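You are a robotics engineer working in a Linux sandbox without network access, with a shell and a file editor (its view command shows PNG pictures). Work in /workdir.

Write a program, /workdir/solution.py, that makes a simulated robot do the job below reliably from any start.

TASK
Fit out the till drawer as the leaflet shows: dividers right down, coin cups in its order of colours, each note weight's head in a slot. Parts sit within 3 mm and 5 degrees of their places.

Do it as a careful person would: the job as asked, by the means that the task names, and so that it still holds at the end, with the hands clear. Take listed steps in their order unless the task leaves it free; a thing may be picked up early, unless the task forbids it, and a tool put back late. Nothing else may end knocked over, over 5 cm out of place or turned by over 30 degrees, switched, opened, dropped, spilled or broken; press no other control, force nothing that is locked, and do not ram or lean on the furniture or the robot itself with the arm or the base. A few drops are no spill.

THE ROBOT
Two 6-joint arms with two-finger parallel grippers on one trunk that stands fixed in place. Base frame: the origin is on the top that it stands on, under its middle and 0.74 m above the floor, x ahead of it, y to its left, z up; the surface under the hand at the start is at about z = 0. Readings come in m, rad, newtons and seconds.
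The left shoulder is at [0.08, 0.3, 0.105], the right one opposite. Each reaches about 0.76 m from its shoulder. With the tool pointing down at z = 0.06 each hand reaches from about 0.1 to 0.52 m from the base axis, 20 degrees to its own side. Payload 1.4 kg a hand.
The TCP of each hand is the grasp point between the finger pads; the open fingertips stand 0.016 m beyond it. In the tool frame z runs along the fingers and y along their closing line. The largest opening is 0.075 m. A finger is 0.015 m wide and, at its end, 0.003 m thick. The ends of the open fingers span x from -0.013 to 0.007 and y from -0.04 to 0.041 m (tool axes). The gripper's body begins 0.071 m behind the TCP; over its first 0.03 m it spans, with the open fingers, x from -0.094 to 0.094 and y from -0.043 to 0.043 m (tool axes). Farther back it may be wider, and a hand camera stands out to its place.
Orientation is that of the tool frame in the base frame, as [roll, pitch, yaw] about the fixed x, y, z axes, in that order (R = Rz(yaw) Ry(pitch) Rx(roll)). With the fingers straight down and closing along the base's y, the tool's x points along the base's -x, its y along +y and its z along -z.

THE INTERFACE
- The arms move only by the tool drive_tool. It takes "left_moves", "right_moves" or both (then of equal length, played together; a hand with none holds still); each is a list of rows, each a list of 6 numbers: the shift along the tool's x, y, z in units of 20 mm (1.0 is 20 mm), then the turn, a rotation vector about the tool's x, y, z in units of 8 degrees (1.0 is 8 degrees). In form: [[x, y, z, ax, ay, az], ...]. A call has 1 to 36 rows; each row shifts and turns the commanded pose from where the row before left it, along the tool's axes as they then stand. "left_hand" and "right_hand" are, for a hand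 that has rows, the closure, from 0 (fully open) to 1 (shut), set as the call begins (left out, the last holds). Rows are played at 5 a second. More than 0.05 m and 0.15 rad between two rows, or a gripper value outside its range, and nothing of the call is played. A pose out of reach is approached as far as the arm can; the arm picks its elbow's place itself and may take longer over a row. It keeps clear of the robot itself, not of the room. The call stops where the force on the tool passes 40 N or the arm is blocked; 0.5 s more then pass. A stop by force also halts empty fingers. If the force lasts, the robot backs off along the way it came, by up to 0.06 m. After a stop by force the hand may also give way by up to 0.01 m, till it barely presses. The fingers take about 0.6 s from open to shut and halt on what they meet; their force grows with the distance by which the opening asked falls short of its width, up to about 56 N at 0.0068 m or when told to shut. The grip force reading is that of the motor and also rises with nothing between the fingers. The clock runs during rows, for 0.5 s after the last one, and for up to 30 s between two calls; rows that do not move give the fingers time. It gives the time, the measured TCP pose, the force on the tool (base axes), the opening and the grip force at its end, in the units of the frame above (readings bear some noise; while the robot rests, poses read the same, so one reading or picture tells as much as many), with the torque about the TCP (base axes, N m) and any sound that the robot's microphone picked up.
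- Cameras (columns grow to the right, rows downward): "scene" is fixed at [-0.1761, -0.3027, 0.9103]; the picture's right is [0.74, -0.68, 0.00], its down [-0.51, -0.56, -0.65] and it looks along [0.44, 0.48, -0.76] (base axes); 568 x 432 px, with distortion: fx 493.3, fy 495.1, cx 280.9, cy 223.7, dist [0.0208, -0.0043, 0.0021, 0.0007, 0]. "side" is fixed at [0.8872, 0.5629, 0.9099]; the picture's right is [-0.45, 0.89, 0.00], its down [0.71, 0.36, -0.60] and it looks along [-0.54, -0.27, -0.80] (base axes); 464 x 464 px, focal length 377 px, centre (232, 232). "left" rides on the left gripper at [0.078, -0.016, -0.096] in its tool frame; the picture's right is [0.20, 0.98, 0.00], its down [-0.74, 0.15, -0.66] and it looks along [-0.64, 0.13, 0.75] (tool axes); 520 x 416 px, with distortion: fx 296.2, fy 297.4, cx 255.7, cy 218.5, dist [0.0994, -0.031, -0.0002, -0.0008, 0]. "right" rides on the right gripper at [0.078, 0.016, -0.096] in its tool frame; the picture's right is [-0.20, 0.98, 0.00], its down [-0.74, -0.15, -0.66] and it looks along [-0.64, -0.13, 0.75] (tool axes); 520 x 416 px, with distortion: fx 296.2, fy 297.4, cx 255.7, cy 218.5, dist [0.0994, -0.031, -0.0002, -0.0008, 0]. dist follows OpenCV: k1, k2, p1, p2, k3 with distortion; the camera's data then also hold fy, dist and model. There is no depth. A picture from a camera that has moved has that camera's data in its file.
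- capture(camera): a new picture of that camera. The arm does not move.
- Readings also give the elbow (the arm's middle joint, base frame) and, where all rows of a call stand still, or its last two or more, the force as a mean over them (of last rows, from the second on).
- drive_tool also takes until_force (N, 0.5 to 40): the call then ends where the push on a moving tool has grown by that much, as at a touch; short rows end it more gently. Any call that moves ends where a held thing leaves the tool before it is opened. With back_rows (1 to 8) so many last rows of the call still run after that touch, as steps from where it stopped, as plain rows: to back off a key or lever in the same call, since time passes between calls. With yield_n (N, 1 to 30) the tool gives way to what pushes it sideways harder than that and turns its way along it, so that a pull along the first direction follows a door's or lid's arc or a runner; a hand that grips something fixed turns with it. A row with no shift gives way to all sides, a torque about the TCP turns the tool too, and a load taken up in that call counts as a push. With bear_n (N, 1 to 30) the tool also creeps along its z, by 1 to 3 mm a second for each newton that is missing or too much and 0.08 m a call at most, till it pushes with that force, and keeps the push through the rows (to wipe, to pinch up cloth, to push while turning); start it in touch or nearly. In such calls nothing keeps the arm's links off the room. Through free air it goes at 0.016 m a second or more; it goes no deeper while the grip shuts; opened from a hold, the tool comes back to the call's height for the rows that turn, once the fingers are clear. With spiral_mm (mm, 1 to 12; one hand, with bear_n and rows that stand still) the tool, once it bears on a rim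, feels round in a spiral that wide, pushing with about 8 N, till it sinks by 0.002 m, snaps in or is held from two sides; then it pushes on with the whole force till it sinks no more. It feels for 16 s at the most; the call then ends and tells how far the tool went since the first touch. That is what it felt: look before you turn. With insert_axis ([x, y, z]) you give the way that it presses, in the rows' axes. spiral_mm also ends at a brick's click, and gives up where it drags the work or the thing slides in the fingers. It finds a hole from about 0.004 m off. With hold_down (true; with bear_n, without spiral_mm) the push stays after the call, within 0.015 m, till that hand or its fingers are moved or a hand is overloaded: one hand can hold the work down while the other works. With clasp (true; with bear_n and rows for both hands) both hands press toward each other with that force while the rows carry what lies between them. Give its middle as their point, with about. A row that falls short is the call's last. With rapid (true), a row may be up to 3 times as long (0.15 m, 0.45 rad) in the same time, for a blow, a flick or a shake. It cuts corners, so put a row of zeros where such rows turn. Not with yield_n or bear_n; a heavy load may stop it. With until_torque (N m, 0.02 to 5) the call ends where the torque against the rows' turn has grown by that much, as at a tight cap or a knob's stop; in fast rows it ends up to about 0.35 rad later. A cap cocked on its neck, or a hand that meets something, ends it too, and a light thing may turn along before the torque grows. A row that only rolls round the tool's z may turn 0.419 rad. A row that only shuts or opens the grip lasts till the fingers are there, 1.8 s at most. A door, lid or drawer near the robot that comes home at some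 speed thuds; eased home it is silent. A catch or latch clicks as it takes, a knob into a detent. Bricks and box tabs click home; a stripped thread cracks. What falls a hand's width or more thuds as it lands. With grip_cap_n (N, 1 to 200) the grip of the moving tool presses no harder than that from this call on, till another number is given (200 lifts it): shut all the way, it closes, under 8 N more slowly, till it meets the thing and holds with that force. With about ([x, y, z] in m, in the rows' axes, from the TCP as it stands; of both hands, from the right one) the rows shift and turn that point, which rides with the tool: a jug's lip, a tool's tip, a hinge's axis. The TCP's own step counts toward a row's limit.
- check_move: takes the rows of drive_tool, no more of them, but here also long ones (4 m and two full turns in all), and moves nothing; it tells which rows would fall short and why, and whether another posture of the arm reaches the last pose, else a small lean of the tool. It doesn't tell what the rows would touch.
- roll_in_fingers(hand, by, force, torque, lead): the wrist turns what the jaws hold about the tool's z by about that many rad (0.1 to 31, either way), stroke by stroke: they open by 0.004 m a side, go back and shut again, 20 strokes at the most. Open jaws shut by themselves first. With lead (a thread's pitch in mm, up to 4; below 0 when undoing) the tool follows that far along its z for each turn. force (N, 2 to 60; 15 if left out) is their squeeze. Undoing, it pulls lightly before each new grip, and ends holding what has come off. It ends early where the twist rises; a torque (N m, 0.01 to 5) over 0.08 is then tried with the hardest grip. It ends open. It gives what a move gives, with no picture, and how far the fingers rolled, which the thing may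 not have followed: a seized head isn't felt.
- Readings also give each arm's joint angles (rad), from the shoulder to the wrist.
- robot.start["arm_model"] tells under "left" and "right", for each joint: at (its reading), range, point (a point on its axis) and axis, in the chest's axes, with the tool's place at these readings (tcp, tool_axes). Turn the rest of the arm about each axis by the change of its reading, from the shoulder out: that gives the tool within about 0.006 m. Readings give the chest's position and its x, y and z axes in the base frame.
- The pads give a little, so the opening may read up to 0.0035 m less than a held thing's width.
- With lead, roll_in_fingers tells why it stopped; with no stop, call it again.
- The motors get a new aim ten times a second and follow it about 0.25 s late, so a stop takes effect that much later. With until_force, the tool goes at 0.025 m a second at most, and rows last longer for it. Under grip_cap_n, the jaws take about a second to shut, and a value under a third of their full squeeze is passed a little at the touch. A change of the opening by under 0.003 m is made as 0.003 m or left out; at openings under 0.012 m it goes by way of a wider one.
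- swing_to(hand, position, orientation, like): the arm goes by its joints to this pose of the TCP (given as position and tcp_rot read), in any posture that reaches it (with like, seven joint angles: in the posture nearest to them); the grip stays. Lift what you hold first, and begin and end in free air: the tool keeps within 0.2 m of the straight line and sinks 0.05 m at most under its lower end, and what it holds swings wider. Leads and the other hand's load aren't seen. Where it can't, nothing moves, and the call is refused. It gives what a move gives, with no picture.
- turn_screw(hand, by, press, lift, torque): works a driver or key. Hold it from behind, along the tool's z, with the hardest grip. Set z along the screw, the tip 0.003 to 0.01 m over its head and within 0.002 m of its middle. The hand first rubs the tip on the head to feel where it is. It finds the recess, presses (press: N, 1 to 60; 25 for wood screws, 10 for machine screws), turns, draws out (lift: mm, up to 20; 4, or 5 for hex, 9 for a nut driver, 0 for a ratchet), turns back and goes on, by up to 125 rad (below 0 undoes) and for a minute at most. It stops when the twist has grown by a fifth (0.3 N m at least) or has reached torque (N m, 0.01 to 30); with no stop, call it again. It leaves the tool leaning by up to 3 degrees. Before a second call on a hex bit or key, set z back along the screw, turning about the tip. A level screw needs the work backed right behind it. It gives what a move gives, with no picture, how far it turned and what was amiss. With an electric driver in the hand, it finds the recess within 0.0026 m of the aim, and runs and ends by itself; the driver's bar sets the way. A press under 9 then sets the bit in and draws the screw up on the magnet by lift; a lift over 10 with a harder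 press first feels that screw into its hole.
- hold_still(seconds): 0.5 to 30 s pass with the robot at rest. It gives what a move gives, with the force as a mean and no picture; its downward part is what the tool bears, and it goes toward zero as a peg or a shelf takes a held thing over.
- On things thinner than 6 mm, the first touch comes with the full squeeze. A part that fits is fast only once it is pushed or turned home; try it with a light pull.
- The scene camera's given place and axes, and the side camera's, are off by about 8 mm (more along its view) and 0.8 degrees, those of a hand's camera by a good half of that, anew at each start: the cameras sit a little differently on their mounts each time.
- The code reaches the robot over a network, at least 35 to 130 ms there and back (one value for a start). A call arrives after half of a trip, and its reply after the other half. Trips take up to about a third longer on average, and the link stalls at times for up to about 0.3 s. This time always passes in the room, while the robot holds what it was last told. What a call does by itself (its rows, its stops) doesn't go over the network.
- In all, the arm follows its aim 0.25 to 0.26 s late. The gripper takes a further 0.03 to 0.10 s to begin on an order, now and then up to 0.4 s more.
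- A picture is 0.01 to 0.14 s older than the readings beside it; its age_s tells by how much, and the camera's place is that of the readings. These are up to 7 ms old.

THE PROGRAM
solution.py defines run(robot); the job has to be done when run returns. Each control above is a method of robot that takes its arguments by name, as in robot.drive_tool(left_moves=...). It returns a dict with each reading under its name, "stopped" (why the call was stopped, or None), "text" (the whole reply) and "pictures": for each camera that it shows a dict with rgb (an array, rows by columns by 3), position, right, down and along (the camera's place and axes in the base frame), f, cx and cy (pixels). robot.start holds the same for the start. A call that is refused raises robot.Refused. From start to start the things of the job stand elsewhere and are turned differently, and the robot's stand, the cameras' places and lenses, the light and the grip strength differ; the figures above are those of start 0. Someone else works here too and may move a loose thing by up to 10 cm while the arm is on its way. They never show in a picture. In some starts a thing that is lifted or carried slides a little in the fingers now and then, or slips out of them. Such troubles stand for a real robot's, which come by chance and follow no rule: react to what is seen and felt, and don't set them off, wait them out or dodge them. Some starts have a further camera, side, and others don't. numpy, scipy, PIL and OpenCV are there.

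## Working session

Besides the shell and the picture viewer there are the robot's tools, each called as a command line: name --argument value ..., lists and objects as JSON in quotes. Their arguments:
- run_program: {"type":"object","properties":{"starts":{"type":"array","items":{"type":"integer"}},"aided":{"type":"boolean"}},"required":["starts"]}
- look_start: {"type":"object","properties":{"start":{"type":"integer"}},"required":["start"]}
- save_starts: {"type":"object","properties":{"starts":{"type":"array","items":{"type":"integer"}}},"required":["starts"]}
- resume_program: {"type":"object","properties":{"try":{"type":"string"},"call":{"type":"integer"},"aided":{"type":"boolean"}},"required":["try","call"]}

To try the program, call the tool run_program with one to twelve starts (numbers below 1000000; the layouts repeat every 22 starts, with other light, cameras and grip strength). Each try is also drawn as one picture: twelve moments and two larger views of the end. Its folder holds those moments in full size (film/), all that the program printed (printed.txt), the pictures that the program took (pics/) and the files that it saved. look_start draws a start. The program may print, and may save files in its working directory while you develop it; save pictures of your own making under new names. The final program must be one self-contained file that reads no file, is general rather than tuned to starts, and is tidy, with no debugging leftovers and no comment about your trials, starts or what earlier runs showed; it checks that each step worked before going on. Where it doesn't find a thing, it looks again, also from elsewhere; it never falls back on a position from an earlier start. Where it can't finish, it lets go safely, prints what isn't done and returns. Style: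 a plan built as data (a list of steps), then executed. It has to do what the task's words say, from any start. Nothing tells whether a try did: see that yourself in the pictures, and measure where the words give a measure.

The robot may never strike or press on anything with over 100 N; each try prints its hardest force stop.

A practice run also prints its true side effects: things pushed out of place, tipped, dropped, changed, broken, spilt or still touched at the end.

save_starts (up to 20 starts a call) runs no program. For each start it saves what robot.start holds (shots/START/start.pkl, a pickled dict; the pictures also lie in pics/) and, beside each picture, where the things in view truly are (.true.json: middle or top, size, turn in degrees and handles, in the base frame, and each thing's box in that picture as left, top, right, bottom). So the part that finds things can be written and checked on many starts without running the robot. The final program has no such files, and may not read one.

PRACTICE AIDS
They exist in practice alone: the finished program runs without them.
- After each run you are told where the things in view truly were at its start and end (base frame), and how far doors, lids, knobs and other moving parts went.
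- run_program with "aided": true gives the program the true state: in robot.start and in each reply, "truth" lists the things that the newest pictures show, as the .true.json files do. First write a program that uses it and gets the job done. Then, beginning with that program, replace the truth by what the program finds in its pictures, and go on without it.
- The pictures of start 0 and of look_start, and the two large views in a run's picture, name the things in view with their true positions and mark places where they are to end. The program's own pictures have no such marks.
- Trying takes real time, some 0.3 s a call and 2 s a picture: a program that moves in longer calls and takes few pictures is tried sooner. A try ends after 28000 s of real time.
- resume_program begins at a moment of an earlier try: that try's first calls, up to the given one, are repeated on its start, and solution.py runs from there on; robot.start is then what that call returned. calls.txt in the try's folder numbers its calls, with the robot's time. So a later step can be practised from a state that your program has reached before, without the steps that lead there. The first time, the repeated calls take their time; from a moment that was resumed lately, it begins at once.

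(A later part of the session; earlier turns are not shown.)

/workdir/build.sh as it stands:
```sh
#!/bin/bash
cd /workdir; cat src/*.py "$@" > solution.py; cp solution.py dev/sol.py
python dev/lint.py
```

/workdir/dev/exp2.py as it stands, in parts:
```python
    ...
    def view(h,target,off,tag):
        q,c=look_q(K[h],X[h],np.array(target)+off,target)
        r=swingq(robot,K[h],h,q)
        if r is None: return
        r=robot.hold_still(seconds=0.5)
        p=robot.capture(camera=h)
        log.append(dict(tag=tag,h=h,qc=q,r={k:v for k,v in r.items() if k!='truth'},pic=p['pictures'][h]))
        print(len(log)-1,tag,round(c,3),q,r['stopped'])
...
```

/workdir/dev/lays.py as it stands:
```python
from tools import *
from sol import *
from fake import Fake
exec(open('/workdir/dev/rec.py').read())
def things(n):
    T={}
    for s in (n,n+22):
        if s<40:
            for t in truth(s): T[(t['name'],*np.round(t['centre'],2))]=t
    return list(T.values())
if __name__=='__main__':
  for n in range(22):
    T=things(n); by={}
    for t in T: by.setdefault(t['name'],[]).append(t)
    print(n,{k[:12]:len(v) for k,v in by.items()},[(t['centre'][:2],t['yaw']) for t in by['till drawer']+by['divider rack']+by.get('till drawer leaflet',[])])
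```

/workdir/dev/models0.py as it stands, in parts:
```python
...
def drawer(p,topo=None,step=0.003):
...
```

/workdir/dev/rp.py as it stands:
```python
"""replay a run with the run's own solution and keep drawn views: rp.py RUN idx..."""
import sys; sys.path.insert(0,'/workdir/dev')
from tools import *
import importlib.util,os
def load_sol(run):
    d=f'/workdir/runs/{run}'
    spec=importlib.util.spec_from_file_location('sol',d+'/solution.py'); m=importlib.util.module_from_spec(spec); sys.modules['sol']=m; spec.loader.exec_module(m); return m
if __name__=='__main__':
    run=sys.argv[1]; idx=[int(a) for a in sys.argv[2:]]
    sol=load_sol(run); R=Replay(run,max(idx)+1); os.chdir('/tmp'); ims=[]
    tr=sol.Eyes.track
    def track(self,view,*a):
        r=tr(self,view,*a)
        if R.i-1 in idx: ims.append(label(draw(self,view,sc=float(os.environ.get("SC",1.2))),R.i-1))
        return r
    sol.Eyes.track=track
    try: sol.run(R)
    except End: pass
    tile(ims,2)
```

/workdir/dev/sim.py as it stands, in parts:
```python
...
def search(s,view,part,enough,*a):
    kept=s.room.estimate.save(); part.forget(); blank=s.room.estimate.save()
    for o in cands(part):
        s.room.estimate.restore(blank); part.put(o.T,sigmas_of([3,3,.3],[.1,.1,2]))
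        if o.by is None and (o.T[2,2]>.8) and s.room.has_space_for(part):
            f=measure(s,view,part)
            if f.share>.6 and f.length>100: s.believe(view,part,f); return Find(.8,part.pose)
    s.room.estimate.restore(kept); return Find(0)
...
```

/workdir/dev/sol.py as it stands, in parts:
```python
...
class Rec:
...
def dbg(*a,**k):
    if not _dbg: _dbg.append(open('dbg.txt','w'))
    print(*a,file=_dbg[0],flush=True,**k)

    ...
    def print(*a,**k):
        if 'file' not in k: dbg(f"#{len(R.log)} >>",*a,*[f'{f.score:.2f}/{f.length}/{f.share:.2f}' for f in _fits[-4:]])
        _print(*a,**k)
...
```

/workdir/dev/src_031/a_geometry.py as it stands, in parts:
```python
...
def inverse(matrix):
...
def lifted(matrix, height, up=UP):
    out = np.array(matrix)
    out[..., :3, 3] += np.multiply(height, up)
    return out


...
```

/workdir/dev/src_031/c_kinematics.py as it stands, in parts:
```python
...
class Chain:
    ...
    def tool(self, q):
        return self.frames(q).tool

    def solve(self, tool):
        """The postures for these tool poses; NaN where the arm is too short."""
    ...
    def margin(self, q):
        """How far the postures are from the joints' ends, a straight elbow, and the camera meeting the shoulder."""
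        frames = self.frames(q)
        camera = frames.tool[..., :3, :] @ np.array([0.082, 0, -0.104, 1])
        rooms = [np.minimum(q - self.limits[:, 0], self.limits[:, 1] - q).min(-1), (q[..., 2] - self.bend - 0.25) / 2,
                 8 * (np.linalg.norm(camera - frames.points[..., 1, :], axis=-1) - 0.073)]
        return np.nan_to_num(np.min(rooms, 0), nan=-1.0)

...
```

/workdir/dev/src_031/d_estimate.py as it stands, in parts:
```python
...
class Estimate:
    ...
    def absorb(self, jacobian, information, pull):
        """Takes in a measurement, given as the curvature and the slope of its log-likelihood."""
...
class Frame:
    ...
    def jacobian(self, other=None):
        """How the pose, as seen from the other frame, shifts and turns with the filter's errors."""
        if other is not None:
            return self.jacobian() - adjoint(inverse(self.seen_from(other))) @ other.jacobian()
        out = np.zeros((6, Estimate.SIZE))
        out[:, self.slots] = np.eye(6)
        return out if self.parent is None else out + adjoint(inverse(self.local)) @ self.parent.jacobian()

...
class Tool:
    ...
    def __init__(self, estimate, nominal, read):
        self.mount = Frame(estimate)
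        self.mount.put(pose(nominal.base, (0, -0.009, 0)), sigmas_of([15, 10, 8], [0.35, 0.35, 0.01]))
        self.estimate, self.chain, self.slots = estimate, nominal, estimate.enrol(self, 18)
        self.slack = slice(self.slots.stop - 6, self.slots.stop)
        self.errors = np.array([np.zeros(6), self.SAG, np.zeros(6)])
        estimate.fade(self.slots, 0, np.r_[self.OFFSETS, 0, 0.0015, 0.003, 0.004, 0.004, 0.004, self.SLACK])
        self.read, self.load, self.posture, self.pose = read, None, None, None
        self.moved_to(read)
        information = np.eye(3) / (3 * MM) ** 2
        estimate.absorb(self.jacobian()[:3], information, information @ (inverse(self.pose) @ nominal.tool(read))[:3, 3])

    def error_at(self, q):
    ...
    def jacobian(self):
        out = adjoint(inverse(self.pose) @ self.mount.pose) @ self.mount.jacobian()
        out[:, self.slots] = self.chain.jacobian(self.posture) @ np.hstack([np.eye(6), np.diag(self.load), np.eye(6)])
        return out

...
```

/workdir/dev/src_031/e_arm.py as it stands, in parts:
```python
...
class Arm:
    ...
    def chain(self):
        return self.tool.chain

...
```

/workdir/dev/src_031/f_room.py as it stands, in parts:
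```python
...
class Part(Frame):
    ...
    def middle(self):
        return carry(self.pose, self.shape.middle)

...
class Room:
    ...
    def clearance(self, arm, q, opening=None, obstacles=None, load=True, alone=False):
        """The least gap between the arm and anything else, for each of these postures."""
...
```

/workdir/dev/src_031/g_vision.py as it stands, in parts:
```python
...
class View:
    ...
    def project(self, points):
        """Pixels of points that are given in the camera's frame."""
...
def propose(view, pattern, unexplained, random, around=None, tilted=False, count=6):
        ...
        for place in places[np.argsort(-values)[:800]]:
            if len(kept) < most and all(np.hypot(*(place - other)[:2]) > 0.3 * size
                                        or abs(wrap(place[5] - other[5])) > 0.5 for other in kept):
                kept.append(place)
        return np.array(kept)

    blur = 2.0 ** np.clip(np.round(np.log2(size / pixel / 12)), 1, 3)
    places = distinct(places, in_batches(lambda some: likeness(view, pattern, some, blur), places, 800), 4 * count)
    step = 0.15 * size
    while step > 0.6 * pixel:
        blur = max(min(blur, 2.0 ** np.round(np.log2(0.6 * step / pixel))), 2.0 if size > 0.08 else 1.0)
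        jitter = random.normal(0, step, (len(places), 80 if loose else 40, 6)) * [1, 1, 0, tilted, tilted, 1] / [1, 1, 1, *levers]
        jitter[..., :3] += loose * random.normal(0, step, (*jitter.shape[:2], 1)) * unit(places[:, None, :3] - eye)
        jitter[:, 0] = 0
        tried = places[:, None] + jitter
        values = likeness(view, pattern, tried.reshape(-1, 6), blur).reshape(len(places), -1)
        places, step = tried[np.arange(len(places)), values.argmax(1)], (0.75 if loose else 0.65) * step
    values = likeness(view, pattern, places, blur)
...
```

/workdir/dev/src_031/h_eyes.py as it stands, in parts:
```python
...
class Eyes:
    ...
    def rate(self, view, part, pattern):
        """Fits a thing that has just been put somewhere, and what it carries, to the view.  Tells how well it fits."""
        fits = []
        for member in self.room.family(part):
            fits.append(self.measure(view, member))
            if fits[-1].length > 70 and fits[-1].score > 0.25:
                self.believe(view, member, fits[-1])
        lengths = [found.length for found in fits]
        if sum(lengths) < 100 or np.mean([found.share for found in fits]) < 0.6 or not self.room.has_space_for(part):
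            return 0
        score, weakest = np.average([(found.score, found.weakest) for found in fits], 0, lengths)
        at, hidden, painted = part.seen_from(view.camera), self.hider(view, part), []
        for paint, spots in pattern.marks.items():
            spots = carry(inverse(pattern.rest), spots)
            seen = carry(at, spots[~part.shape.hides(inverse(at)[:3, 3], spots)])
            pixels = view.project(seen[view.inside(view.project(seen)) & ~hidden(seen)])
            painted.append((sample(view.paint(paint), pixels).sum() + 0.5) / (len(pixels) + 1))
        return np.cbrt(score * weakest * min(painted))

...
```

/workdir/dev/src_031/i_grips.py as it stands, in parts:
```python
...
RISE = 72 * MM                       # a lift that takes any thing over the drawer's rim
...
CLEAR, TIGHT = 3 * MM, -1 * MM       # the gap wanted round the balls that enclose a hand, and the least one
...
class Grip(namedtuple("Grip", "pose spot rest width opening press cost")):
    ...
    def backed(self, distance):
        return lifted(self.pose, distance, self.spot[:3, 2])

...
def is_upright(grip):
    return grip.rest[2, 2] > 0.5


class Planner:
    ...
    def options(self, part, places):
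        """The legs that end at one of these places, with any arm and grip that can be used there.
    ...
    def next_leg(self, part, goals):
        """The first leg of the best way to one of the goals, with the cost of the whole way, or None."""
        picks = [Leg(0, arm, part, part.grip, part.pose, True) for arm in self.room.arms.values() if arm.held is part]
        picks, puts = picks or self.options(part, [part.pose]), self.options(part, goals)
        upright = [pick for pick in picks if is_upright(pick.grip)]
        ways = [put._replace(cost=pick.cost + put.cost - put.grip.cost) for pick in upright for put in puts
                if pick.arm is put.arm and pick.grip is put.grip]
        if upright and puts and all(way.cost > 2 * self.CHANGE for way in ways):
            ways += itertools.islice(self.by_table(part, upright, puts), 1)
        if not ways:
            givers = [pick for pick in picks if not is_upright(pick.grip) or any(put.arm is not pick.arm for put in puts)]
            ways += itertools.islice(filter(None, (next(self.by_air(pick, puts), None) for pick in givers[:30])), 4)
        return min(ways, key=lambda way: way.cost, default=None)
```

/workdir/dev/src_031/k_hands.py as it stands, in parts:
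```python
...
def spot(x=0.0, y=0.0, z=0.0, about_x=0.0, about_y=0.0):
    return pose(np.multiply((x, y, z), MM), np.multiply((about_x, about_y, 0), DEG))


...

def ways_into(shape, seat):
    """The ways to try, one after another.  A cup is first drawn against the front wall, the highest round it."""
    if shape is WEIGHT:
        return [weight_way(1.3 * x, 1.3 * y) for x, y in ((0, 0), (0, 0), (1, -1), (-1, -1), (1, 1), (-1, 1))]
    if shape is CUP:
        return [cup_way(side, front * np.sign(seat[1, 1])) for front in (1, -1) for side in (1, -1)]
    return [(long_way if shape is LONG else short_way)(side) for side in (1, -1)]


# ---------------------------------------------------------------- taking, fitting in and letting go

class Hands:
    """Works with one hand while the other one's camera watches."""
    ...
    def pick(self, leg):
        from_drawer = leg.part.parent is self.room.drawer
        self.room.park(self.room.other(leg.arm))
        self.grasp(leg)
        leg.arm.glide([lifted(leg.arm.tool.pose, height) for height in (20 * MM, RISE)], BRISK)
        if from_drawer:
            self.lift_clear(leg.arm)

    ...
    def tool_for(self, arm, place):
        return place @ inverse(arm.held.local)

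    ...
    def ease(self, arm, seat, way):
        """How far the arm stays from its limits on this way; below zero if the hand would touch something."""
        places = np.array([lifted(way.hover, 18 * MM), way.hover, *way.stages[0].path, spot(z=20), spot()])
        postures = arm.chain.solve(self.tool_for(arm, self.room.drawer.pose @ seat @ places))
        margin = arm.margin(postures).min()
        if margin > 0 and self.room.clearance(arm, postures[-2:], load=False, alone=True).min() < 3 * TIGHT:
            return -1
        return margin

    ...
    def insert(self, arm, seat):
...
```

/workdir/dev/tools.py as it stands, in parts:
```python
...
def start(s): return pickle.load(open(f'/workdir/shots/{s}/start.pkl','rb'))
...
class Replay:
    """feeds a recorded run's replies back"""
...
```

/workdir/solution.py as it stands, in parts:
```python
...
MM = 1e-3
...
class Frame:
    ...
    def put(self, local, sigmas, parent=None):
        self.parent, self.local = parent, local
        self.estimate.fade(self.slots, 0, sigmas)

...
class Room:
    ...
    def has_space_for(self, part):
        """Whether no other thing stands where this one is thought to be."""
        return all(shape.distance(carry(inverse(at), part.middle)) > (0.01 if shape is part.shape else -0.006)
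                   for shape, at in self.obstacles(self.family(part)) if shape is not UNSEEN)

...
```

```bash
cd /workdir && for r in 100 105 107 111 104 106; do echo "== $r"; grep -B4 -A1 ">> the" runs/031_start$r/dbg.txt | cut -c1-150; done
```

```text
== 100
#265 LEFT [-0.0 0.6 -0.8][-0.1 0.1 -0.1] T0/0 E0,0,-1,-1 d78 s81 d76 s68
#265 locate yellow cup -> #270 [145.3 41.2 0.2][-0.0 0.0 128.4]
#270 PICK yellow cup left cost 0.8 final True spot [0.0 0.0 29.0] lean -8 t=710
   at grip [0.4 -1.4 0.9][0.1 -0.2 -0.1] y71 opening 3.3
#278 >> the coin cups: the yellow cup slipped out of the left hand; trying again 0.00/0/0.00 0.00/0/0.00 0.78/1134/1.00 0.71/999/0.87
#278 locate yellow cup -> #288 [187.7 116.3 -0.7][-0.4 -0.8 -50.6]
== 105
#297 LEFT [-0.0 -0.4 -0.4][0.2 0.7 -0.3] T0/0 E0,-1,-1,0 d71 w79 d74 w65
#297 locate yellow cup -> #302 [205.7 38.0 0.1][-0.0 -0.0 -156.2]
#302 PICK yellow cup left cost 1.4 final True spot [0.0 -5.0 29.0] lean -0 t=769
   at grip [-0.1 -1.2 0.6][0.0 0.4 0.0] y71 opening 3.2
#310 >> the coin cups: the yellow cup slipped out of the left hand; trying again 0.00/0/0.00 0.71/207/0.16 0.79/1026/0.92 0.71/942/0.83
#310 locate yellow cup -> #322 [203.9 49.0 0.7][-0.6 -0.1 31.6]
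#322 PICK yellow cup left cost 2.5 final True spot [0.0 0.0 29.0] lean -8 t=816
   at grip [0.6 -1.2 0.3][0.1 0.0 -0.1] y69 opening 3.2
#332 >> the coin cups: the yellow cup slipped out of the left hand; trying again 0.77/615/0.61 0.76/1131/1.00 0.72/1002/0.87 0.69/1020/0.88
#332 locate yellow cup -> #344 [210.9 38.8 0.5][0.3 -0.1 42.8]
--
#602 hov [-1.8 -4.4 -4.9][-1.0 -4.4 -3.6] r-1 h-1,1,-1,-0 F1 T53/56 E1,3,0,0 d78 n50 d59 n65 | d78 n52 d61 n66
#605 hov [0.4 -1.2 -4.7][0.4 -1.2 -4.0] r-1 h-2,1,-1,-0 F0 T54/54 E2,2,-1,0 d79 n47 d57 n61 | d79 n49 d60 n62
#608 hov [0.5 -0.5 1.1][0.5 -0.5 1.1] r-0 h-1,1,-1,-0 F1 T60/60 E2,2,-1,-1 d81 n51 d58 n63 | d81 n53 d60 n63
#611 go1 [0.7 1.9 43.4][0.7 1.9 42.9] r0 h-1,1,-1,-0 F0 T43/46 E2,2,0,-2 d80 n48 d59 n69 | d80 n49 d63 n70
#612 >> the note weights: the note weight slipped out of the left hand; trying again 0.80/1284/0.48 0.38/627/0.76 0.63/711/0.18 0.54/672/0.81
#612 locate note weight -> #630 [396.4 347.2 7.1][-0.5 0.1 -91.8]
== 107
#261 LEFT [0.5 -1.0 -0.5][-0.1 0.5 -0.1] T0/0 E0,-1,-1,0 d63 w79 d66 w72
#261 locate blue cup -> #266 [224.0 -391.0 -0.0][-0.1 -0.1 -86.6]
#266 PICK blue cup right cost 1.7 final True spot [0.0 0.0 29.0] lean -8 t=684
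   at grip [0.4 -0.4 -0.8][-0.2 0.4 0.1] b58 | b62 opening 3.4
#274 >> the coin cups: the blue cup slipped out of the right hand; trying again 0.00/0/0.00 0.64/1107/1.00 0.58/990/0.87 0.62/996/0.87
#274 locate blue cup -> #280 [225.4 -394.6 0.5][-0.1 -0.7 -89.5]
== 111
#113 locate rack -> #116 [409.6 631.4 0.3][0.1 -0.0 -79.2]
#116 PICK long divider left cost 3.4 final True spot [-42.0 0.0 33.0] lean -24 t=301
   at grip [2.3 -0.6 0.8][0.2 0.5 0.0] l73 opening 5.3
#131 [259.9 303.8 82.3][-0.5 1.0 91.9] d78 l64 d62 l76
#131 >> the long divider: the long divider cannot be fitted with this grip; trying again 0.78/1638/0.44 0.64/441/0.36 0.62/1350/0.36 0.76/984/0.75
#133 [259.8 303.8 82.4][-0.5 1.0 91.9] d78 l60 d62 l76 | d78 l60 d62 l76
--
#154 locate long divider -> #157 [204.7 718.4 -0.4][0.1 -0.6 60.1]
#157 PICK long divider left cost 2.4 final True spot [-22.0 0.0 33.0] lean -24 t=370
   at grip [-0.5 0.2 0.1][-0.2 -0.2 0.1] l86 opening 5.3
#173 [260.9 311.3 81.2][1.8 1.8 -87.8] d78 l67 d74 l79
#173 >> the long divider: the long divider cannot be fitted with this grip; trying again 0.78/1779/0.48 0.67/450/0.39 0.74/1572/0.42 0.79/1146/0.88
#175 [261.0 311.4 81.2][1.9 1.7 -87.8] d78 l63 d74 l80
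--
#382 LEFT [0.2 0.7 -1.0][-0.1 -0.2 -0.1] T0/0 E-1,0,-1,-1 d73 s82 d80 s65
#382 locate white cup -> #388 [361.0 57.3 0.3][0.0 -0.0 -95.1]
#388 PICK white cup left cost 0.9 final True spot [0.0 0.0 29.0] lean -8 t=867
   at grip [0.5 -2.3 0.3][0.2 0.0 0.0] w66 opening 3.4
#400 >> the coin cups: the white cup slipped out of the left hand; trying again 0.00/0/0.00 0.80/1134/1.00 0.65/999/0.87 0.66/1002/0.87
#400 locate white cup -> #406 [324.4 42.1 0.3][0.1 0.1 95.2]
== 104
#223 go1 [-0.3 0.2 -0.2][-0.3 1.5 0.1] r0 h-1,-1,-0,0 F2 T0/1 E0,-1,0,-1 d69 s78 d59 s71 | d69 s79 d60 s71
#228 LEFT [-0.4 0.3 -0.1][-0.2 0.1 -0.1] T0/0 E0,-1,0,0 d81 s74 d68 s76
#228 locate yellow cup -> #233 [222.7 23.6 -0.3][-0.1 0.0 86.9]
#233 PICK yellow cup left cost 1.2 final True spot [0.0 5.0 29.0] lean -8 t=636
#239 >> the coin cups: the yellow cup is not where it was; trying again 0.83/1101/0.98 0.01/981/0.85 0.11/942/0.82 0.08/807/0.73
#239 locate yellow cup -> #242 [254.3 107.1 -0.1][0.0 0.0 88.0]
--
#604 hov [0.4 -0.5 -0.7][0.3 -0.5 -1.0] r0 h-1,0,21,-14 F0 T53/58 E0,0,4,-1 d69 n89 d52 n77 | d69 n93 d56 n76
#607 go1 [-2.0 -2.5 56.9][-1.7 -2.3 52.3] r4 h-3,-5,27,-14 F7 T42/54 E1,1,7,3 d68 n43 d61 n53 | d68 n93 d63 n67
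#609  [-1.8 -2.5 56.7][-1.6 -2.4 52.2] r4 h-4,-5,26,-14 F7 T42/54 E1,1,7,3 d70 n95 d58 n61 | d70 n95 d61 n62
#612 up [-1.7 -2.7 71.5][-1.6 -2.6 67.2] r4 h-4,-5,26,-14 F-4 T57/69 E1,1,7,2 d71 n96 d52 n62 | d71 n99 d53 n64
#612 >> the note weights: the note weight cannot be fitted with this grip; trying again 0.71/810/0.19 0.76/438/0.50 0.53/504/0.13 0.49/348/0.60
#614  [-1.7 -2.7 71.4][-1.6 -2.6 67.2] r4 h-4,-5,26,-14 F-4 T57/69 E1,1,7,2 d71 n96 d59 n68 | d71 n96 d62 n67
== 106
#580 hov [0.3 0.0 -0.2][0.2 0.0 -0.2] r0 h-2,-1,9,-1 F0 T58/60 E-1,0,0,-2 d72 n73 d61 n64
#583 go1 [-0.1 -0.7 50.6][-0.3 -0.2 42.5] r8 h-2,1,18,-1 F6 T38/53 E0,0,-2,-3 d72 n47 d57 n24 | d72 n76 d60 n65
#585  [-0.1 -0.7 50.6][-0.3 -0.1 42.3] r8 h-2,1,18,-1 F6 T38/53 E0,1,-2,-3 d72 n71 d59 n67 | d72 n77 d61 n67
#588 up [-0.8 -1.3 74.1][-1.1 -0.7 65.9] r8 h-2,-0,18,-1 F-3 T61/76 E-1,2,-1,-2 d75 n75 d60 n63
#588 >> the note weights: the note weight cannot be fitted with this grip; trying again 0.75/885/0.24 0.58/429/0.49 0.60/822/0.23 0.48/771/0.90
#590  [-0.7 -0.9 75.3][-0.9 -0.3 67.0] r8 h-2,-0,18,-1 F-3 T62/77 E-1,1,-1,-2 d76 n76 d60 n63
```

```bash
cd /workdir && cat > dev/stat.py <<'E'
import sys,glob,re,collections
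S=collections.defaultdict(list)
for d in sorted(sum([glob.glob(f'/workdir/runs/{a}') for a in sys.argv[1:]],[])):
    cur=None; out=[]
    for l in open(d+'/dbg.txt'):
        if ' PICK ' in l: cur=[l.split()[2][0] if 'cup' not in l else 'c',0,0]
        elif cur and ' hov ' in l: cur[1]+=1
        elif cur and ' up ' in l: cur[2]+=1
        elif cur and cur[1] and (' LEFT ' in l or '>>' in l): out.append(f'{cur[0]}{cur[1]}'+'!'*cur[2]+('X' if '>>' in l else '')); S[cur[0]].append(cur[1:]); cur=None
    print(d.split('/')[-1],*out[:24])
for k,v in S.items(): print(k,len(v),'retry share',round(sum(b>0 for a,b in v)/len(v),2),'hovers',round(sum(a for a,b in v)/len(v),1))
E
python dev/stat.py '031_*'; sed -n '/^#5[6-9][0-9] /p;/^#60[0-9] /p' runs/031_start104/dbg.txt | cut -c1-140
```

```text
031_start100 l5 s3 s5 s2 c2 c2! c3 c1 n5 n3 n5 n5
031_start101 l1 s2 s3 s3 c2 c1 c1 c1 n3 n3 n2 n2
031_start102 l5 s1 s1 s1 c2 c2 c2 c2! n4 n5 n4 n2
031_start103 l3 s4 s6! s2 c1 c1 c1 c1 n2 n2 n3 n3
031_start104 l2 s1 s2 s2 c2 c2 c1 c2! n3 n3 n7!!!!X n3 n3
031_start105 l5!! s3 s2 s2 c1 c1 c1 c2 n4 n4 n3X n3
031_start106 l2 s1 s2 s2 c2 c2 c2 c1 n4 n3 n4!!X n5! n3
031_start107 l2 s2 s2 s1 c1 c2 c2 c1 n3 n3 n3 n4
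031_start108 l3 l5 l4 s9!!! s2 s2 s1 s14!!!!!X s10!!!!!!X s10!!!!!!X s2 s2 s3 s1 s2 s1 s1 s4! s6! s5! s4! s2 s4! s7!
031_start109 l2 s1 s1 s2 c3 c1 c2 c1 n3 n4 n4 n2
031_start110 l3 s2 s2 s2 c2 c2 c1 c2 n3 n3 n3 n3
031_start111 l3 s3 s2 s2 c1 c2 c1 c2 n3 n5 n3 n3
l 14 retry share 0.07 hovers 3.2
s 71 retry share 0.3 hovers 3.7
c 44 retry share 0.07 hovers 1.6
n 46 retry share 0.07 hovers 3.4
#562 hov [-0.8 0.2 -1.2][-0.8 0.2 -1.0] r-0 h-3,3,0,0 F2 T59/60 E1,2,-2,-3 d70 n80 d76 n87
#565 go1 [0.2 -1.9 47.7][1.8 -1.9 46.6] r1 h-3,2,1,-2 F7 T45/53 E1,1,1,-6 d73 n67 d55 n72 | d73 n70 d56 n86
#567  [-0.0 -1.8 48.4][1.9 -1.7 46.7] r2 h-3,2,2,-2 F7 T44/53 E1,1,1,-5 d71 n67 d65 n83
#570 up [-1.3 -2.1 67.0][1.3 -2.0 65.0] r2 h-3,2,3,-2 F-4 T63/72 E1,2,0,-5 d72 n74 d49 n78 | d72 n75 d50 n83
#574 hov [0.2 -0.1 1.2][0.3 -0.1 0.9] r0 h-3,1,3,-2 F0 T58/62 E1,1,1,-3 d70 n74 d63 n80
#577 go1 [1.1 3.8 46.2][6.8 4.4 39.5] r6 h-4,3,10,-8 F2 T36/50 E1,2,-2,-4 d72 n52 d57 n46 | d72 n88 d59 n90
#579  [1.0 3.9 46.5][6.7 4.5 39.5] r7 h-4,3,11,-8 F2 T36/50 E1,2,-2,-4 d68 n87 d72 n91
#582 up [-0.4 3.2 76.0][5.3 3.9 68.6] r7 h-3,3,11,-8 F-4 T65/80 E2,3,-2,-3 d71 n81 d70 n62
#586 hov [0.4 1.5 0.6][0.4 1.5 0.7] r-0 h-4,3,11,-8 F1 T61/62 E1,3,-2,-4 d69 n82 d53 n75 | d69 n85 d51 n84
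#589 hov [0.7 -0.5 -0.3][0.4 -0.5 -0.1] r-0 h-4,3,11,-8 F1 T60/62 E1,2,-2,-3 d67 n82 d65 n73
#592 go1 [-1.1 -2.8 54.1][5.2 -2.0 46.5] r7 h-2,0,20,-13 F8 T41/54 E0,1,-1,0 d70 n77 d53 n63 | d70 n91 d55 n90
#594  [-1.2 -2.8 54.7][5.3 -1.9 46.5] r8 h-1,0,20,-13 F8 T41/54 E0,1,-1,1 d66 n89 d55 n88 | d66 n92 d55 n92
#597 up [-3.2 -3.5 78.8][3.6 -2.5 70.0] r9 h-1,-0,21,-13 F-3 T64/77 E0,1,-1,2 d70 n91 d65 n74
#601 hov [-0.1 4.0 -0.8][0.4 4.0 -1.1] r0 h-1,-0,21,-14 F0 T54/60 E1,0,3,-2 d69 n89 d61 n77
#604 hov [0.4 -0.5 -0.7][0.3 -0.5 -1.0] r0 h-1,0,21,-14 F0 T53/58 E0,0,4,-1 d69 n89 d52 n77 | d69 n93 d56 n76
#607 go1 [-2.0 -2.5 56.9][-1.7 -2.3 52.3] r4 h-3,-5,27,-14 F7 T42/54 E1,1,7,3 d68 n43 d61 n53 | d68 n93 d63 n67
#609  [-1.8 -2.5 56.7][-1.6 -2.4 52.2] r4 h-4,-5,26,-14 F7 T42/54 E1,1,7,3 d70 n95 d58 n61 | d70 n95 d61 n62
```

```bash
cd /workdir && export OMP_NUM_THREADS=1 OPENBLAS_NUM_THREADS=1 && head -n 22 runs/031_start111/dbg.txt | cut -c1-150; cat > /tmp/ez.py <<'E'
import sys; sys.path.insert(0,'/workdir/dev')
from rp import *
run='031_start111'; sol=load_sol(run); R=Replay(run,176); os.chdir('/tmp'); sol.Rec.save=lambda s:None
ez=sol.Hands.ease
def ease(s,arm,seat,way):
    places = np.array([sol.lifted(way.hover, 18e-3), way.hover, *way.stages[0].path, sol.spot(z=20), sol.spot()])
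    q = arm.chain.solve(s.tool_for(arm, s.room.drawer.pose @ seat @ places))
    print(R.i,'margin',arm.margin(q),'clear',s.room.clearance(arm,q[-2:],load=False,alone=True),'q',q[-1],q[1]); return ez(s,arm,seat,way)
sol.Hands.ease=ease
try: sol.run(R)
except End: pass
print(R.start['arm_model']['left']['range'])
E
python /tmp/ez.py 2>&1 | cut -c1-230 | tail -n 16
```

```text
#110 locate drawer -> #113 [303.9 307.3 -0.0][0.1 -0.1 -88.2]
#113 locate rack -> #116 [409.6 631.4 0.3][0.1 -0.0 -79.2]
#116 PICK long divider left cost 3.4 final True spot [-42.0 0.0 33.0] lean -24 t=301
   at grip [2.3 -0.6 0.8][0.2 0.5 0.0] l73 opening 5.3
#131 [259.9 303.8 82.3][-0.5 1.0 91.9] d78 l64 d62 l76
#131 >> the long divider: the long divider cannot be fitted with this grip; trying again 0.78/1638/0.44 0.64/441/0.36 0.62/1350/0.36 0.76/984/0.75
#133 [259.8 303.8 82.4][-0.5 1.0 91.9] d78 l60 d62 l76 | d78 l60 d62 l76
   set down at [205.0 716.8 0.0][0.0 0.0 60.0]
#140 [204.2 712.3 70.3][-0.5 0.9 59.9] d0 l77 d0 l0
#143 [203.8 712.9 4.2][-0.8 0.7 59.8] d0 l79 d0 l0
#146 [204.5 716.0 3.9][-0.2 0.2 60.2] d0 l79 d0 l0
#149 [205.1 718.6 -1.1][0.2 -0.1 60.2] d0 l79 d0 l0
#154 LEFT [206.4 718.7 -0.1][0.4 -1.0 60.0] T-8/-8 E-1,2,-3,3 d0 l87 d0 l0
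#154 locate long divider -> #157 [204.7 718.4 -0.4][0.1 -0.6 60.1]
#157 PICK long divider left cost 2.4 final True spot [-22.0 0.0 33.0] lean -24 t=370
   at grip [-0.5 0.2 0.1][-0.2 -0.2 0.1] l86 opening 5.3
#173 [260.9 311.3 81.2][1.8 1.8 -87.8] d78 l67 d74 l79
#173 >> the long divider: the long divider cannot be fitted with this grip; trying again 0.78/1779/0.48 0.67/450/0.39 0.74/1572/0.42 0.79/1146/0.88
#175 [261.0 311.4 81.2][1.9 1.7 -87.8] d78 l63 d74 l80
   set down at [205.0 716.8 0.0][0.0 0.0 60.0]
#181 [204.4 712.8 70.7][-0.9 1.1 59.6] d0 l78 d0 l0
#184 [204.7 714.1 5.7][-0.8 0.4 60.0] d0 l78 d0 l0
131 margin [ 0.035  0.035  0.035 -0.027  0.101  0.109  0.109  0.108] clear [0.038 0.018] q [ 0.329 -0.201  2.305  1.203  1.953  1.962] [ 0.391 -0.384  2.208  1.367  2.006  2.036]
131 margin [0.007 0.079 0.117 0.152 0.117 0.109 0.109 0.108] clear [0.038 0.018] q [ 0.329 -0.201  2.305  1.203  1.953  1.962] [ 0.282 -0.091  2.002  1.523  1.913  1.9  ]
the long divider: the long divider cannot be fitted with this grip; trying again
173 margin [0.008 0.08  0.118 0.154 0.148 0.141 0.14  0.14 ] clear [0.039 0.02 ] q [-0.34  -0.219  2.315  1.201  1.148 -1.91 ] [-0.298 -0.105  2.011  1.521  1.182 -1.854]
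173 margin [0.076 0.075 0.075 0.019 0.134 0.141 0.14  0.14 ] clear [0.039 0.02 ] q [-0.34  -0.219  2.315  1.201  1.148 -1.91 ] [-0.393 -0.406  2.218  1.365  1.102 -1.974]
the long divider: the long divider cannot be fitted with this grip; trying again
[[-2.58309, 3.01942], [-1.53589, 2.05949], [0.0, 0.0], [0.03491, 3.05433], [-1.53589, 1.53589], [0.03491, 3.10669], [-2.05949, 2.05949]]
```

```bash
cd /workdir && cat dev/ed.py && python - <<'E'
import sys; sys.path.insert(0,'dev')
def sub(f,a,b):
    s=open('src/'+f).read(); assert s.count(a)==1,(f,a,s.count(a)); open('src/'+f,'w').write(s.replace(a,b))
sub('h_eyes.py','''        """Fits a thing that has just been put somewhere, and what it carries, to the view.  Tells how well it fits."""
''','''        """Fits a thing that has just been put somewhere, and what it carries, to the view.  Tells how well it fits.

        The worst of the group weighs as much as the rest, since a row of like things also fits one place aside.
        """
''')
sub('h_eyes.py','''        if sum(lengths) < 100 or np.mean([found.share for found in fits]) < 0.6 or not self.room.has_space_for(part):
            return 0
        score, weakest = np.average([(found.score, found.weakest) for found in fits], 0, lengths)
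''','''        if sum(lengths) < 100 or not self.room.has_space_for(part):
            return 0
        score, weakest = np.average([(found.score, found.weakest) for found in fits], 0, lengths)
        score = np.sqrt(score * min([found.score for found in fits if found.length > 150] + [score]))
        in_sight = min(np.mean([found.share for found in fits]) / 0.62, 1) ** 2
''')
sub('h_eyes.py','return np.cbrt(score * weakest * min(painted))','return in_sight * np.cbrt(score * weakest * min(painted))')
sub('k_hands.py','''def ways_into(shape, seat):''','''def poses_on(way):
    return np.array([lifted(way.hover, 6 * MM), way.hover, *way.stages[0].path, spot(z=20), spot()])


def ways_into(shape, seat=np.eye(4)):''')
sub('k_hands.py','''        places = np.array([lifted(way.hover, 18 * MM), way.hover, *way.stages[0].path, spot(z=20), spot()])
        postures = arm.chain.solve(self.tool_for(arm, self.room.drawer.pose @ seat @ places))
''','''        postures = arm.chain.solve(self.tool_for(arm, self.room.drawer.pose @ seat @ poses_on(way)))
''')
sub('i_grips.py','''        picks, puts = picks or self.options(part, [part.pose]), self.options(part, goals)
''','''        picks, entries = picks or self.options(part, [part.pose]), [poses_on(way) for way in ways_into(part.shape)]
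        puts = [put for put in self.options(part, goals) if any(
            put.arm.margin(put.arm.chain.solve(put.place @ entry @ put.grip.pose)).min() > 0.04 for entry in entries)]
''')
# the ways come before the planner
s=open('src/k_hands.py').read(); i=s.index('\n\n# ---------------------------------------------------------------- taking, fitting')
open('src/h2_ways.py','w').write(s[:i]); open('src/k_hands.py','w').write(s[i:])
E
git --version 2>/dev/null; mv src/h2_ways.py src/hw_ways.py; ls src; ./build.sh dev/rec.py dev/inst.py; grep -n "^# -----" solution.py
```

```text
def sub(f,a,b):
    f='/workdir/'+f; s=open(f).read(); assert s.count(a)==1,(f,s.count(a),a); open(f,'w').write(s.replace(a,b))
def cut(f,a,b,new):
    """replace from the start of a up to the start of b (b None: to the end)"""
    f='/workdir/'+f; s=open(f).read(); i=s.index(a); j=s.index(b,i+1) if b else len(s); open(f,'w').write(s[:i]+new+s[j:])
a_geometry.py
b_parts.py
c_kinematics.py
d_estimate.py
e_arm.py
f_room.py
g_vision.py
h_eyes.py
hw_ways.py
i_grips.py
j_scout.py
k_hands.py
l_job.py
31:# ---------------------------------------------------------------- poses
124:# ---------------------------------------------------------------- the things of the job
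304:# ---------------------------------------------------------------- the arms' kinematics
439:# ---------------------------------------------------------------- what is believed, and how firmly
594:# ---------------------------------------------------------------- driving an arm
742:# ---------------------------------------------------------------- keeping clear, and finding ways
1000:# ---------------------------------------------------------------- fitting edge models to a picture
1197:# ---------------------------------------------------------------- searching a picture for a thing
1304:# ---------------------------------------------------------------- looking at things
1547:# ---------------------------------------------------------------- the ways into the seats
1615:# ---------------------------------------------------------------- choosing grips, and places to change them
1811:# ---------------------------------------------------------------- finding the things
1982:# ---------------------------------------------------------------- taking, fitting in and letting go
2165:# ---------------------------------------------------------------- the job
```

```bash
cd /workdir && export OMP_NUM_THREADS=1 OPENBLAS_NUM_THREADS=1 && (python dev/sur2.py 031_start{108,111,100,101,102,103} > /tmp/a.txt 2>&1 & python dev/sur2.py 031_start{104,105,106,107,109,110} > /tmp/b.txt 2>&1; wait); cat /tmp/a.txt /tmp/b.txt | cut -c1-200; head -qn1 runs/031_*/dbg.txt | cut -c1-5 | tr '\n' ' '
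```

```text
031_start108 dr0/0 ra- le1/0 lo- sh- sh- sh- re2/1 ye2/0 bl4/0 wh1/0 no1/0 no1/0 no3/1 no1/0
031_start111 dr0/0 ra1/0 le2/0 lo2/0 sh1/0 sh2/0 sh2/0 re1/0 ye1/0 bl0/0 wh1/0 no2/0 no2/0 no1/0 no1/0
031_start100 dr0/0 ra- le1/0 lo- sh- sh- sh- re3/0 ye3/0 bl4/1 wh2/1 no2/1 no3/0 no3/0 no5/0
031_start101 dr0/0 ra2/0 le1/1 lo2/0 sh3/0 sh2/0 sh2/0 re3/0 ye4/1 bl4/0 wh3/0 no2/0 no2/1 no2/0 no-
031_start102 dr0/0 ra0/1 le4/0 lo0/1 sh0/1 sh0/1 sh1/1 re1/0 ye2/0 bl1/0 wh0/0 no1/1 no1/1 no1/0 no1/0
031_start103 dr0/0 ra1/0 le4/0 lo0/0 sh1/0 sh1/0 sh1/0 re2/1 ye2/1 bl3/1 wh2/0 no2/0 no3/1 no1/0 no2/1
031_start104 dr0/0 ra3/1 le3/0 lo4/1 sh3/1 sh2/1 sh2/1 re3/0 ye3/0 bl4/1 wh2/0 no4/0 no3/0 no3/0 no4/0
031_start105 dr0/0 ra3/0 le2/0 lo3/0 sh3/0 sh2/0 sh2/0 re4/0 ye3/1 bl3/1 wh2/1 no3/1 no2/1 no3/1 no3/0
031_start106 dr0/0 ra1/0 le1/0 lo1/0 sh0/0 sh0/0 sh0/0 re1/0 ye1/0 bl1/0 wh0/0 no2/0 no1/1 no1/0 no2/0
031_start107 dr0/0 ra1/0 le2/0 lo1/0 sh1/0 sh1/0 sh1/0 re1/0 ye0/0 bl1/0 wh1/0 no1/0 no1/0 no1/0 no1/0
031_start109 dr0/0 ra2/1 le- lo3/1 sh2/1 sh1/1 sh1/1 re4/0 ye3/0 bl5/0 wh4/0 no3/1 no3/1 no4/1 no4/1
031_start110 dr0/0 ra2/0 le5/0 lo2/0 sh3/0 sh2/0 sh2/0 re3/0 ye3/1 bl3/0 wh2/1 no2/1 no2/1 no3/1 no2/0
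#58 l #58 l #55 l #55 l #55 l #55 l #55 l #55 l #58 l #70 l #55 l #110  
```

```bash
cd /workdir && export OMP_NUM_THREADS=1 OPENBLAS_NUM_THREADS=1 && python - <<'E'
import sys; sys.path.insert(0,'dev')
from ed import *
sub('src/h_eyes.py','''        in_sight = min(np.mean([found.share for found in fits]) / 0.62, 1) ** 2
''','''        in_sight = min(np.mean([found.share for found in fits]) / (0.62 if len(fits) == 1 else 0.52), 1) ** 2
''')
E
./build.sh dev/rec.py dev/inst.py; (python dev/sur2.py 031_start{108,100,104,110} > /tmp/a.txt 2>&1 & python dev/sim.py 1 > /tmp/b.txt 2>&1; wait); cat /tmp/a.txt /tmp/b.txt | cut -c1-200; grep PICK /tmp/sim/1/dbg.txt | cut -c1-110; cat dev/plant.py | head -n 20
```

```text
031_start108 dr0/0 ra1/1 le2/0 lo1/1 sh1/1 sh1/1 sh1/1 re1/1 ye2/0 bl3/0 wh1/0 no1/0 no1/0 no3/1 no1/0
031_start100 dr0/0 ra1/0 le0/0 lo2/0 sh2/0 sh1/0 sh1/0 re3/0 ye3/0 bl4/1 wh2/1 no2/1 no2/0 no2/0 no5/0
031_start104 dr0/0 ra3/1 le3/0 lo4/1 sh3/1 sh2/1 sh2/1 re3/0 ye3/0 bl4/1 wh2/0 no4/0 no3/0 no3/0 no4/0
031_start110 dr0/0 ra2/0 le5/0 lo2/0 sh3/0 sh2/0 sh2/0 re3/0 ye3/1 bl3/0 wh2/1 no2/1 no2/1 no3/1 no2/0
Not done: all of it (the rack was not found).
1 picks 0 hits 0 calls 249 sim 367s real 61s routes 88 failed 0 bent 2 time 7 max 0.1 detour [0.    0.    0.    0.003 0.011]
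from lays import *
def truth_room(n,seed=0):
    R=Fake(n); room=Room(R); TT=truth_for(room,things(n)); room.surveyed=True; rg=np.random.default_rng(seed)
    for p in (room.drawer,room.rack,room.leaflet):
        if TT[p]: p.put(TT[p][0],sigmas_of(1,1))
    for ps in (list(room.cups.values()),room.weights):
        for p,T in zip(ps,rg.permutation(TT[ps[0]])): p.put(T,sigmas_of(1,1))
    return R,room
def desc(leg):
    g=leg.grip.pose; spot=leg.grip.spot[:3,3]*1e3
    return f"{leg.arm.hand[0]}{leg.cost:.1f}[{spot[0] if leg.part.shape is not CUP else spot[1]:.0f},{np.arcsin(g[2,0])/DEG:.0f}{'O' if leg.grip.width>0.05 else 'W' if leg.grip.width<.003 else ''}{'AIR' if leg.taker else ''}]"
if __name__=='__main__':
  for n in range(int(sys.argv[1]),22,2):
    R,room=truth_room(n,int(sys.argv[2])); P=Planner(room); out=[]; t=time.time()
    F=flat_pose(0,0,np.pi)
    for stage in ([(room.dividers[0],[LONG_SEAT])],[(d,SHORT_SEATS) for d in room.dividers[1:]],[(c,[s]) for c,s in zip(room.cups.values(),CUP_SEATS)],[(w,WEIGHT_SEATS) for w in room.weights]):
        taken=[]
        for k in range(12):
            if not stage: break
            legs=[P.next_leg(p,[room.drawer.pose@s@f for s in seats if not any(np.allclose(s[:3,3],u) for u in taken) for f in ([np.eye(4),F] if p.shape in (LONG,CUP) else [np.eye(4)])]) for p,seats in stage]
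```

```bash
cd /workdir && export OMP_NUM_THREADS=1 OPENBLAS_NUM_THREADS=1 && sed -i 's/if f.share>.6 and f.length>100/if f.share>.45 and f.length>100/' dev/sim.py && (timeout 560 python dev/plant.py 0 0 > /tmp/a.txt 2>&1 & timeout 560 python dev/plant.py 1 0 > /tmp/b.txt 2>&1; wait); cat /tmp/a.txt /tmp/b.txt | sed 's/\[[^]A]*\]//g' | cut -c1-200
```

```text
0 58s l2.9 | l1.0 l1.1 l1.5 | l0.9 l1.1 l1.1 r5.0>l0.9 | l1.4 l2.2 r5.5>l0.9 r6.3>l0.9 | 
2 20s l1.5 | l1.3 l4.5 l6.4>r1.1 | r0.9 r1.0 r1.6 r2.9 | r0.9 r1.3 r1.9 r7.7>r1.1 | 
4 70s l1.4 | l1.2 l1.4 l1.9 | l1.1 l1.3 l2.0 r5.2>l1.0 | l1.1 r6.1>l1.0 l6.8>l1.0 r7.1>l1.2 | 
6 39s l1.1 | l0.9 l0.9 l1.0 | r0.9 r2.0 r6.8>r1.1 r7.7>l2.2 | r1.1 r1.3 r2.1 r6.8>l1.3 | 
8 16s l1.5 | l1.3 r2.6 r5.7 | r1.0 r1.0 r1.1 r1.5 | r1.1 r1.4 r1.8 r5.9>r1.1 | 
10 25s l1.5 | l1.1 l1.2 l1.4 | l1.2 l1.6 r3.7 r4.4 | l0.9 l1.4 l1.9 r6.7>l0.9 | 
12 38s l1.9 | l0.9 l1.0 l1.1 | l0.9 l0.9 l2.0 r5.1>l0.9 | l1.4 l2.5 l2.6 r7.2>l1.2 | 
14 38s l1.3 | l0.9 l1.0 l1.0 | r1.0 r2.8 r5.8>l1.2 r8.8>l3.3 | r1.3 r2.0 l3.4 r5.6>l1.0 | 
16 46s l1.3 | l1.1 l1.3 l1.5 | l1.1 l1.4 l1.5 l2.1 | l1.9 l2.0 r5.3>l0.9 r6.2>l1.0 | 
18 54s l1.3 | l0.9 l1.0 l1.1 | r1.0 r2.4 r5.8>l1.2 r6.7>l1.8 | r1.6 r2.6 r6.0>l0.9 r6.6>l0.9 | 
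20 62s l2.0 | l4.4 l6.9>l1.3 l6.9>l1.4 | l0.9 l1.1 l1.9 r5.0>l0.9 | l2.8 r3.7 r6.6>l0.9 l7.2>l1.1 | 
1 51s l7.9>l1.6 | l1.1 l1.4 l2.1 | l1.0 l1.1 l2.2 r9.0>l4.8 | l1.1 l1.5 r5.1>l0.9 r7.8>l0.9 | 
3 62s l1.4 | l0.9 l1.0 l1.1 | r1.1 r2.1 r5.6>l1.1 r6.5>l1.4 | r1.4 r5.4>l0.9 r7.0>l0.9 r8.0>l1.1 | 
5 33s l1.1 | l0.9 l0.9 l1.1 | r0.9 r2.0 r6.6>l0.9 r6.5>r1.0 | r1.1 r1.6 r3.3 r6.7>l0.9 | 
7 34s l1.1 | l0.9 l0.9 l1.0 | r1.1 r1.6 r5.9>l1.4 r9.4>l3.7 | r1.0 r1.5 l3.0 r8.1>l1.2 | 
9 57s l1.4 | l0.9 l0.9 l1.0 | r1.2 l2.2 r5.8>l1.2 r6.8>l2.0 | r1.2 r2.1 r5.4>l1.1 r5.7>l1.1 | 
11 17s l1.1 | l1.1 l1.7 l3.3 | r1.0 r1.2 r1.7 r2.2 | r0.9 r0.9 r1.5 r2.1 | 
13 38s l1.3 | l0.9 l0.9 l1.0 | l1.1 r2.7 l5.1 l8.9>l1.2 | r1.4 r2.4 r5.5>l0.9 r5.9>l0.9 | 
15 31s l1.6 | l1.4 r4.0 r6.3 | r1.0 r1.0 r1.1 r1.3 | r0.9 r1.2 r6.6>r1.1 r6.9>r1.2 | 
17 34s l2.6 | l1.0 l1.2 l1.4 | l1.0 l1.2 l1.5 r6.1>l1.4 | l1.4 l1.5 l1.8 r6.5>l0.9 | 
19 46s l1.2 | l0.9 l0.9 l1.0 | r1.0 r1.5 r3.4 r7.3>l2.2 | r1.1 r2.3 r5.5>l0.9 r6.1>l1.0 | 
21 39s l2.1 | l1.0 l1.2 l1.8 | l1.0 l1.1 r6.6>l2.3 r9.4>l5.0 | l1.8 l2.2 r2.4 r7.7>l0.9 | 
```

```bash
cd /workdir && awk 'length>120{print FILENAME": "FNR": "$0}' src/*.py; cat dev/lint.py | head -n 20
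```

```text
src/d_estimate.py: 129:         estimate.absorb(self.jacobian()[:3], information, information @ (inverse(self.pose) @ nominal.tool(read))[:3, 3])
src/f_room.py: 236:         cameras[:, :3, :3] = (aims * Rotation.from_rotvec(uniform([-0.5, -0.4, 0], [-0.1, 0.4, 0], (count, 3)))).as_matrix()
src/g_vision.py: 116:     fitting = np.where(inward == 0, np.maximum(own, other) * (0.6 + 0.4 * np.minimum(own, other)), own * (1 - 0.3 * other))
src/g_vision.py: 296:         jitter = random.normal(0, step, (len(places), 80 if loose else 40, 6)) * [1, 1, 0, tilted, tilted, 1] / [1, 1, 1, *levers]
src/h_eyes.py: 159:                     cv2.circle(mask, view.project(middle).round().astype(int), int(view.focal[0] * radius / middle[2]), 0, -1)
src/i_grips.py: 83:         margin = np.min([arm.margin(arm.chain.solve(np.asarray(places)[:, None] @ [grip.backed(height) for grip in grips]))
src/i_grips.py: 107:         legs = [leg._replace(cost=leg.cost + 3 * max(CLEAR - gap, 0) / MM) for leg, gap in zip(legs, gaps) if gap > TIGHT]
src/i_grips.py: 114:             np.arange(0.08, 0.5, 0.025), np.arange(-TABLE_HALF, TABLE_HALF, 0.025), np.arange(0, 360, 20) * DEG)]) @ rest
src/i_grips.py: 194:             givers = [pick for pick in picks if not is_upright(pick.grip) or any(put.arm is not pick.arm for put in puts)]
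import dis,builtins,types,sys,re
sys.path.insert(0,'/workdir'); src=open('/workdir/solution.py').read(); g={}; exec(compile(src,'solution.py','exec'),g)
def walk(c):
    for i in dis.get_instructions(c):
        if i.opname=='LOAD_GLOBAL' and i.argval not in g and not hasattr(builtins,i.argval): print('UNDEFINED',i.argval,'in',c.co_name)
    for k in c.co_consts:
        if isinstance(k,types.CodeType): walk(k)
walk(compile(src,'solution.py','exec'))
defs=set(re.findall(r'def (\w+)',src))
for o,m in set(re.findall(r'\b(self|room|eyes|scout|hands|arm|part|tool|planner)\.(\w+)\(',src)):
    if m not in defs and m not in ('Refused',): print('NO METHOD?',o,m)
```

```bash
cd /workdir && python - <<'E'
import sys; sys.path.insert(0,'dev')
from ed import *
sub('src/d_estimate.py','''        information = np.eye(3) / (3 * MM) ** 2
        estimate.absorb(self.jacobian()[:3], information, information @ (inverse(self.pose) @ nominal.tool(read))[:3, 3])
''','''        information, astray = np.eye(3) / (3 * MM) ** 2, inverse(self.pose) @ nominal.tool(read)
        estimate.absorb(self.jacobian()[:3], information, information @ astray[:3, 3])
''')
sub('src/f_room.py','''        cameras[:, :3, :3] = (aims * Rotation.from_rotvec(uniform([-0.5, -0.4, 0], [-0.1, 0.4, 0], (count, 3)))).as_matrix()
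''','''        past_fingers = Rotation.from_rotvec(uniform([-0.5, -0.4, 0], [-0.1, 0.4, 0], (count, 3)))
        cameras[:, :3, :3] = (aims * past_fingers).as_matrix()
''')
sub('src/g_vision.py','''    fitting = np.where(inward == 0, np.maximum(own, other) * (0.6 + 0.4 * np.minimum(own, other)), own * (1 - 0.3 * other))
''','''    crease = np.maximum(own, other) * (0.6 + 0.4 * np.minimum(own, other))
    fitting = np.where(inward == 0, crease, own * (1 - 0.3 * other))
''')
sub('src/g_vision.py','''        jitter = random.normal(0, step, (len(places), 80 if loose else 40, 6)) * [1, 1, 0, tilted, tilted, 1] / [1, 1, 1, *levers]
''','''        jitter = random.normal(0, step, (len(places), 80 if loose else 40, 6)) * freedom
''')
sub('src/g_vision.py','''    step = 0.15 * size
''','''    step, freedom = 0.15 * size, np.divide([1, 1, 0, tilted, tilted, 1], [1, 1, 1, *levers])
''')
sub('src/h_eyes.py','''                    cv2.circle(mask, view.project(middle).round().astype(int), int(view.focal[0] * radius / middle[2]), 0, -1)
''','''                    pixel = view.project(middle).round().astype(int)
                    cv2.circle(mask, pixel, int(view.focal[0] * radius / middle[2]), 0, -1)
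''')
sub('src/i_grips.py','''        margin = np.min([arm.margin(arm.chain.solve(np.asarray(places)[:, None] @ [grip.backed(height) for grip in grips]))
                         for height in (0, RISE)], 0)
''','''        tools = [np.asarray(places)[:, None] @ [grip.backed(height) for grip in grips] for height in (0, RISE)]
        margin = np.min([arm.margin(arm.chain.solve(some)) for some in tools], 0)
''')
sub('src/i_grips.py','''        legs = [leg._replace(cost=leg.cost + 3 * max(CLEAR - gap, 0) / MM) for leg, gap in zip(legs, gaps) if gap > TIGHT]
''','''        legs = [leg._replace(cost=leg.cost + 3 * max(CLEAR - gap, 0) / MM)
                for leg, gap in zip(legs, gaps) if gap > TIGHT]
''')
sub('src/i_grips.py','''            givers = [pick for pick in picks if not is_upright(pick.grip) or any(put.arm is not pick.arm for put in puts)]
''','''            givers = [pick for pick in picks
                      if not is_upright(pick.grip) or any(put.arm is not pick.arm for put in puts)]
''')
E
awk 'length>120' src/*.py; ./build.sh dev/rec.py dev/inst.py dev/fault.py; rm -rf runs/02[0-8]_*/log.pkl
```

```text
            np.arange(0.08, 0.5, 0.025), np.arange(-TABLE_HALF, TABLE_HALF, 0.025), np.arange(0, 360, 20) * DEG)]) @ rest
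```

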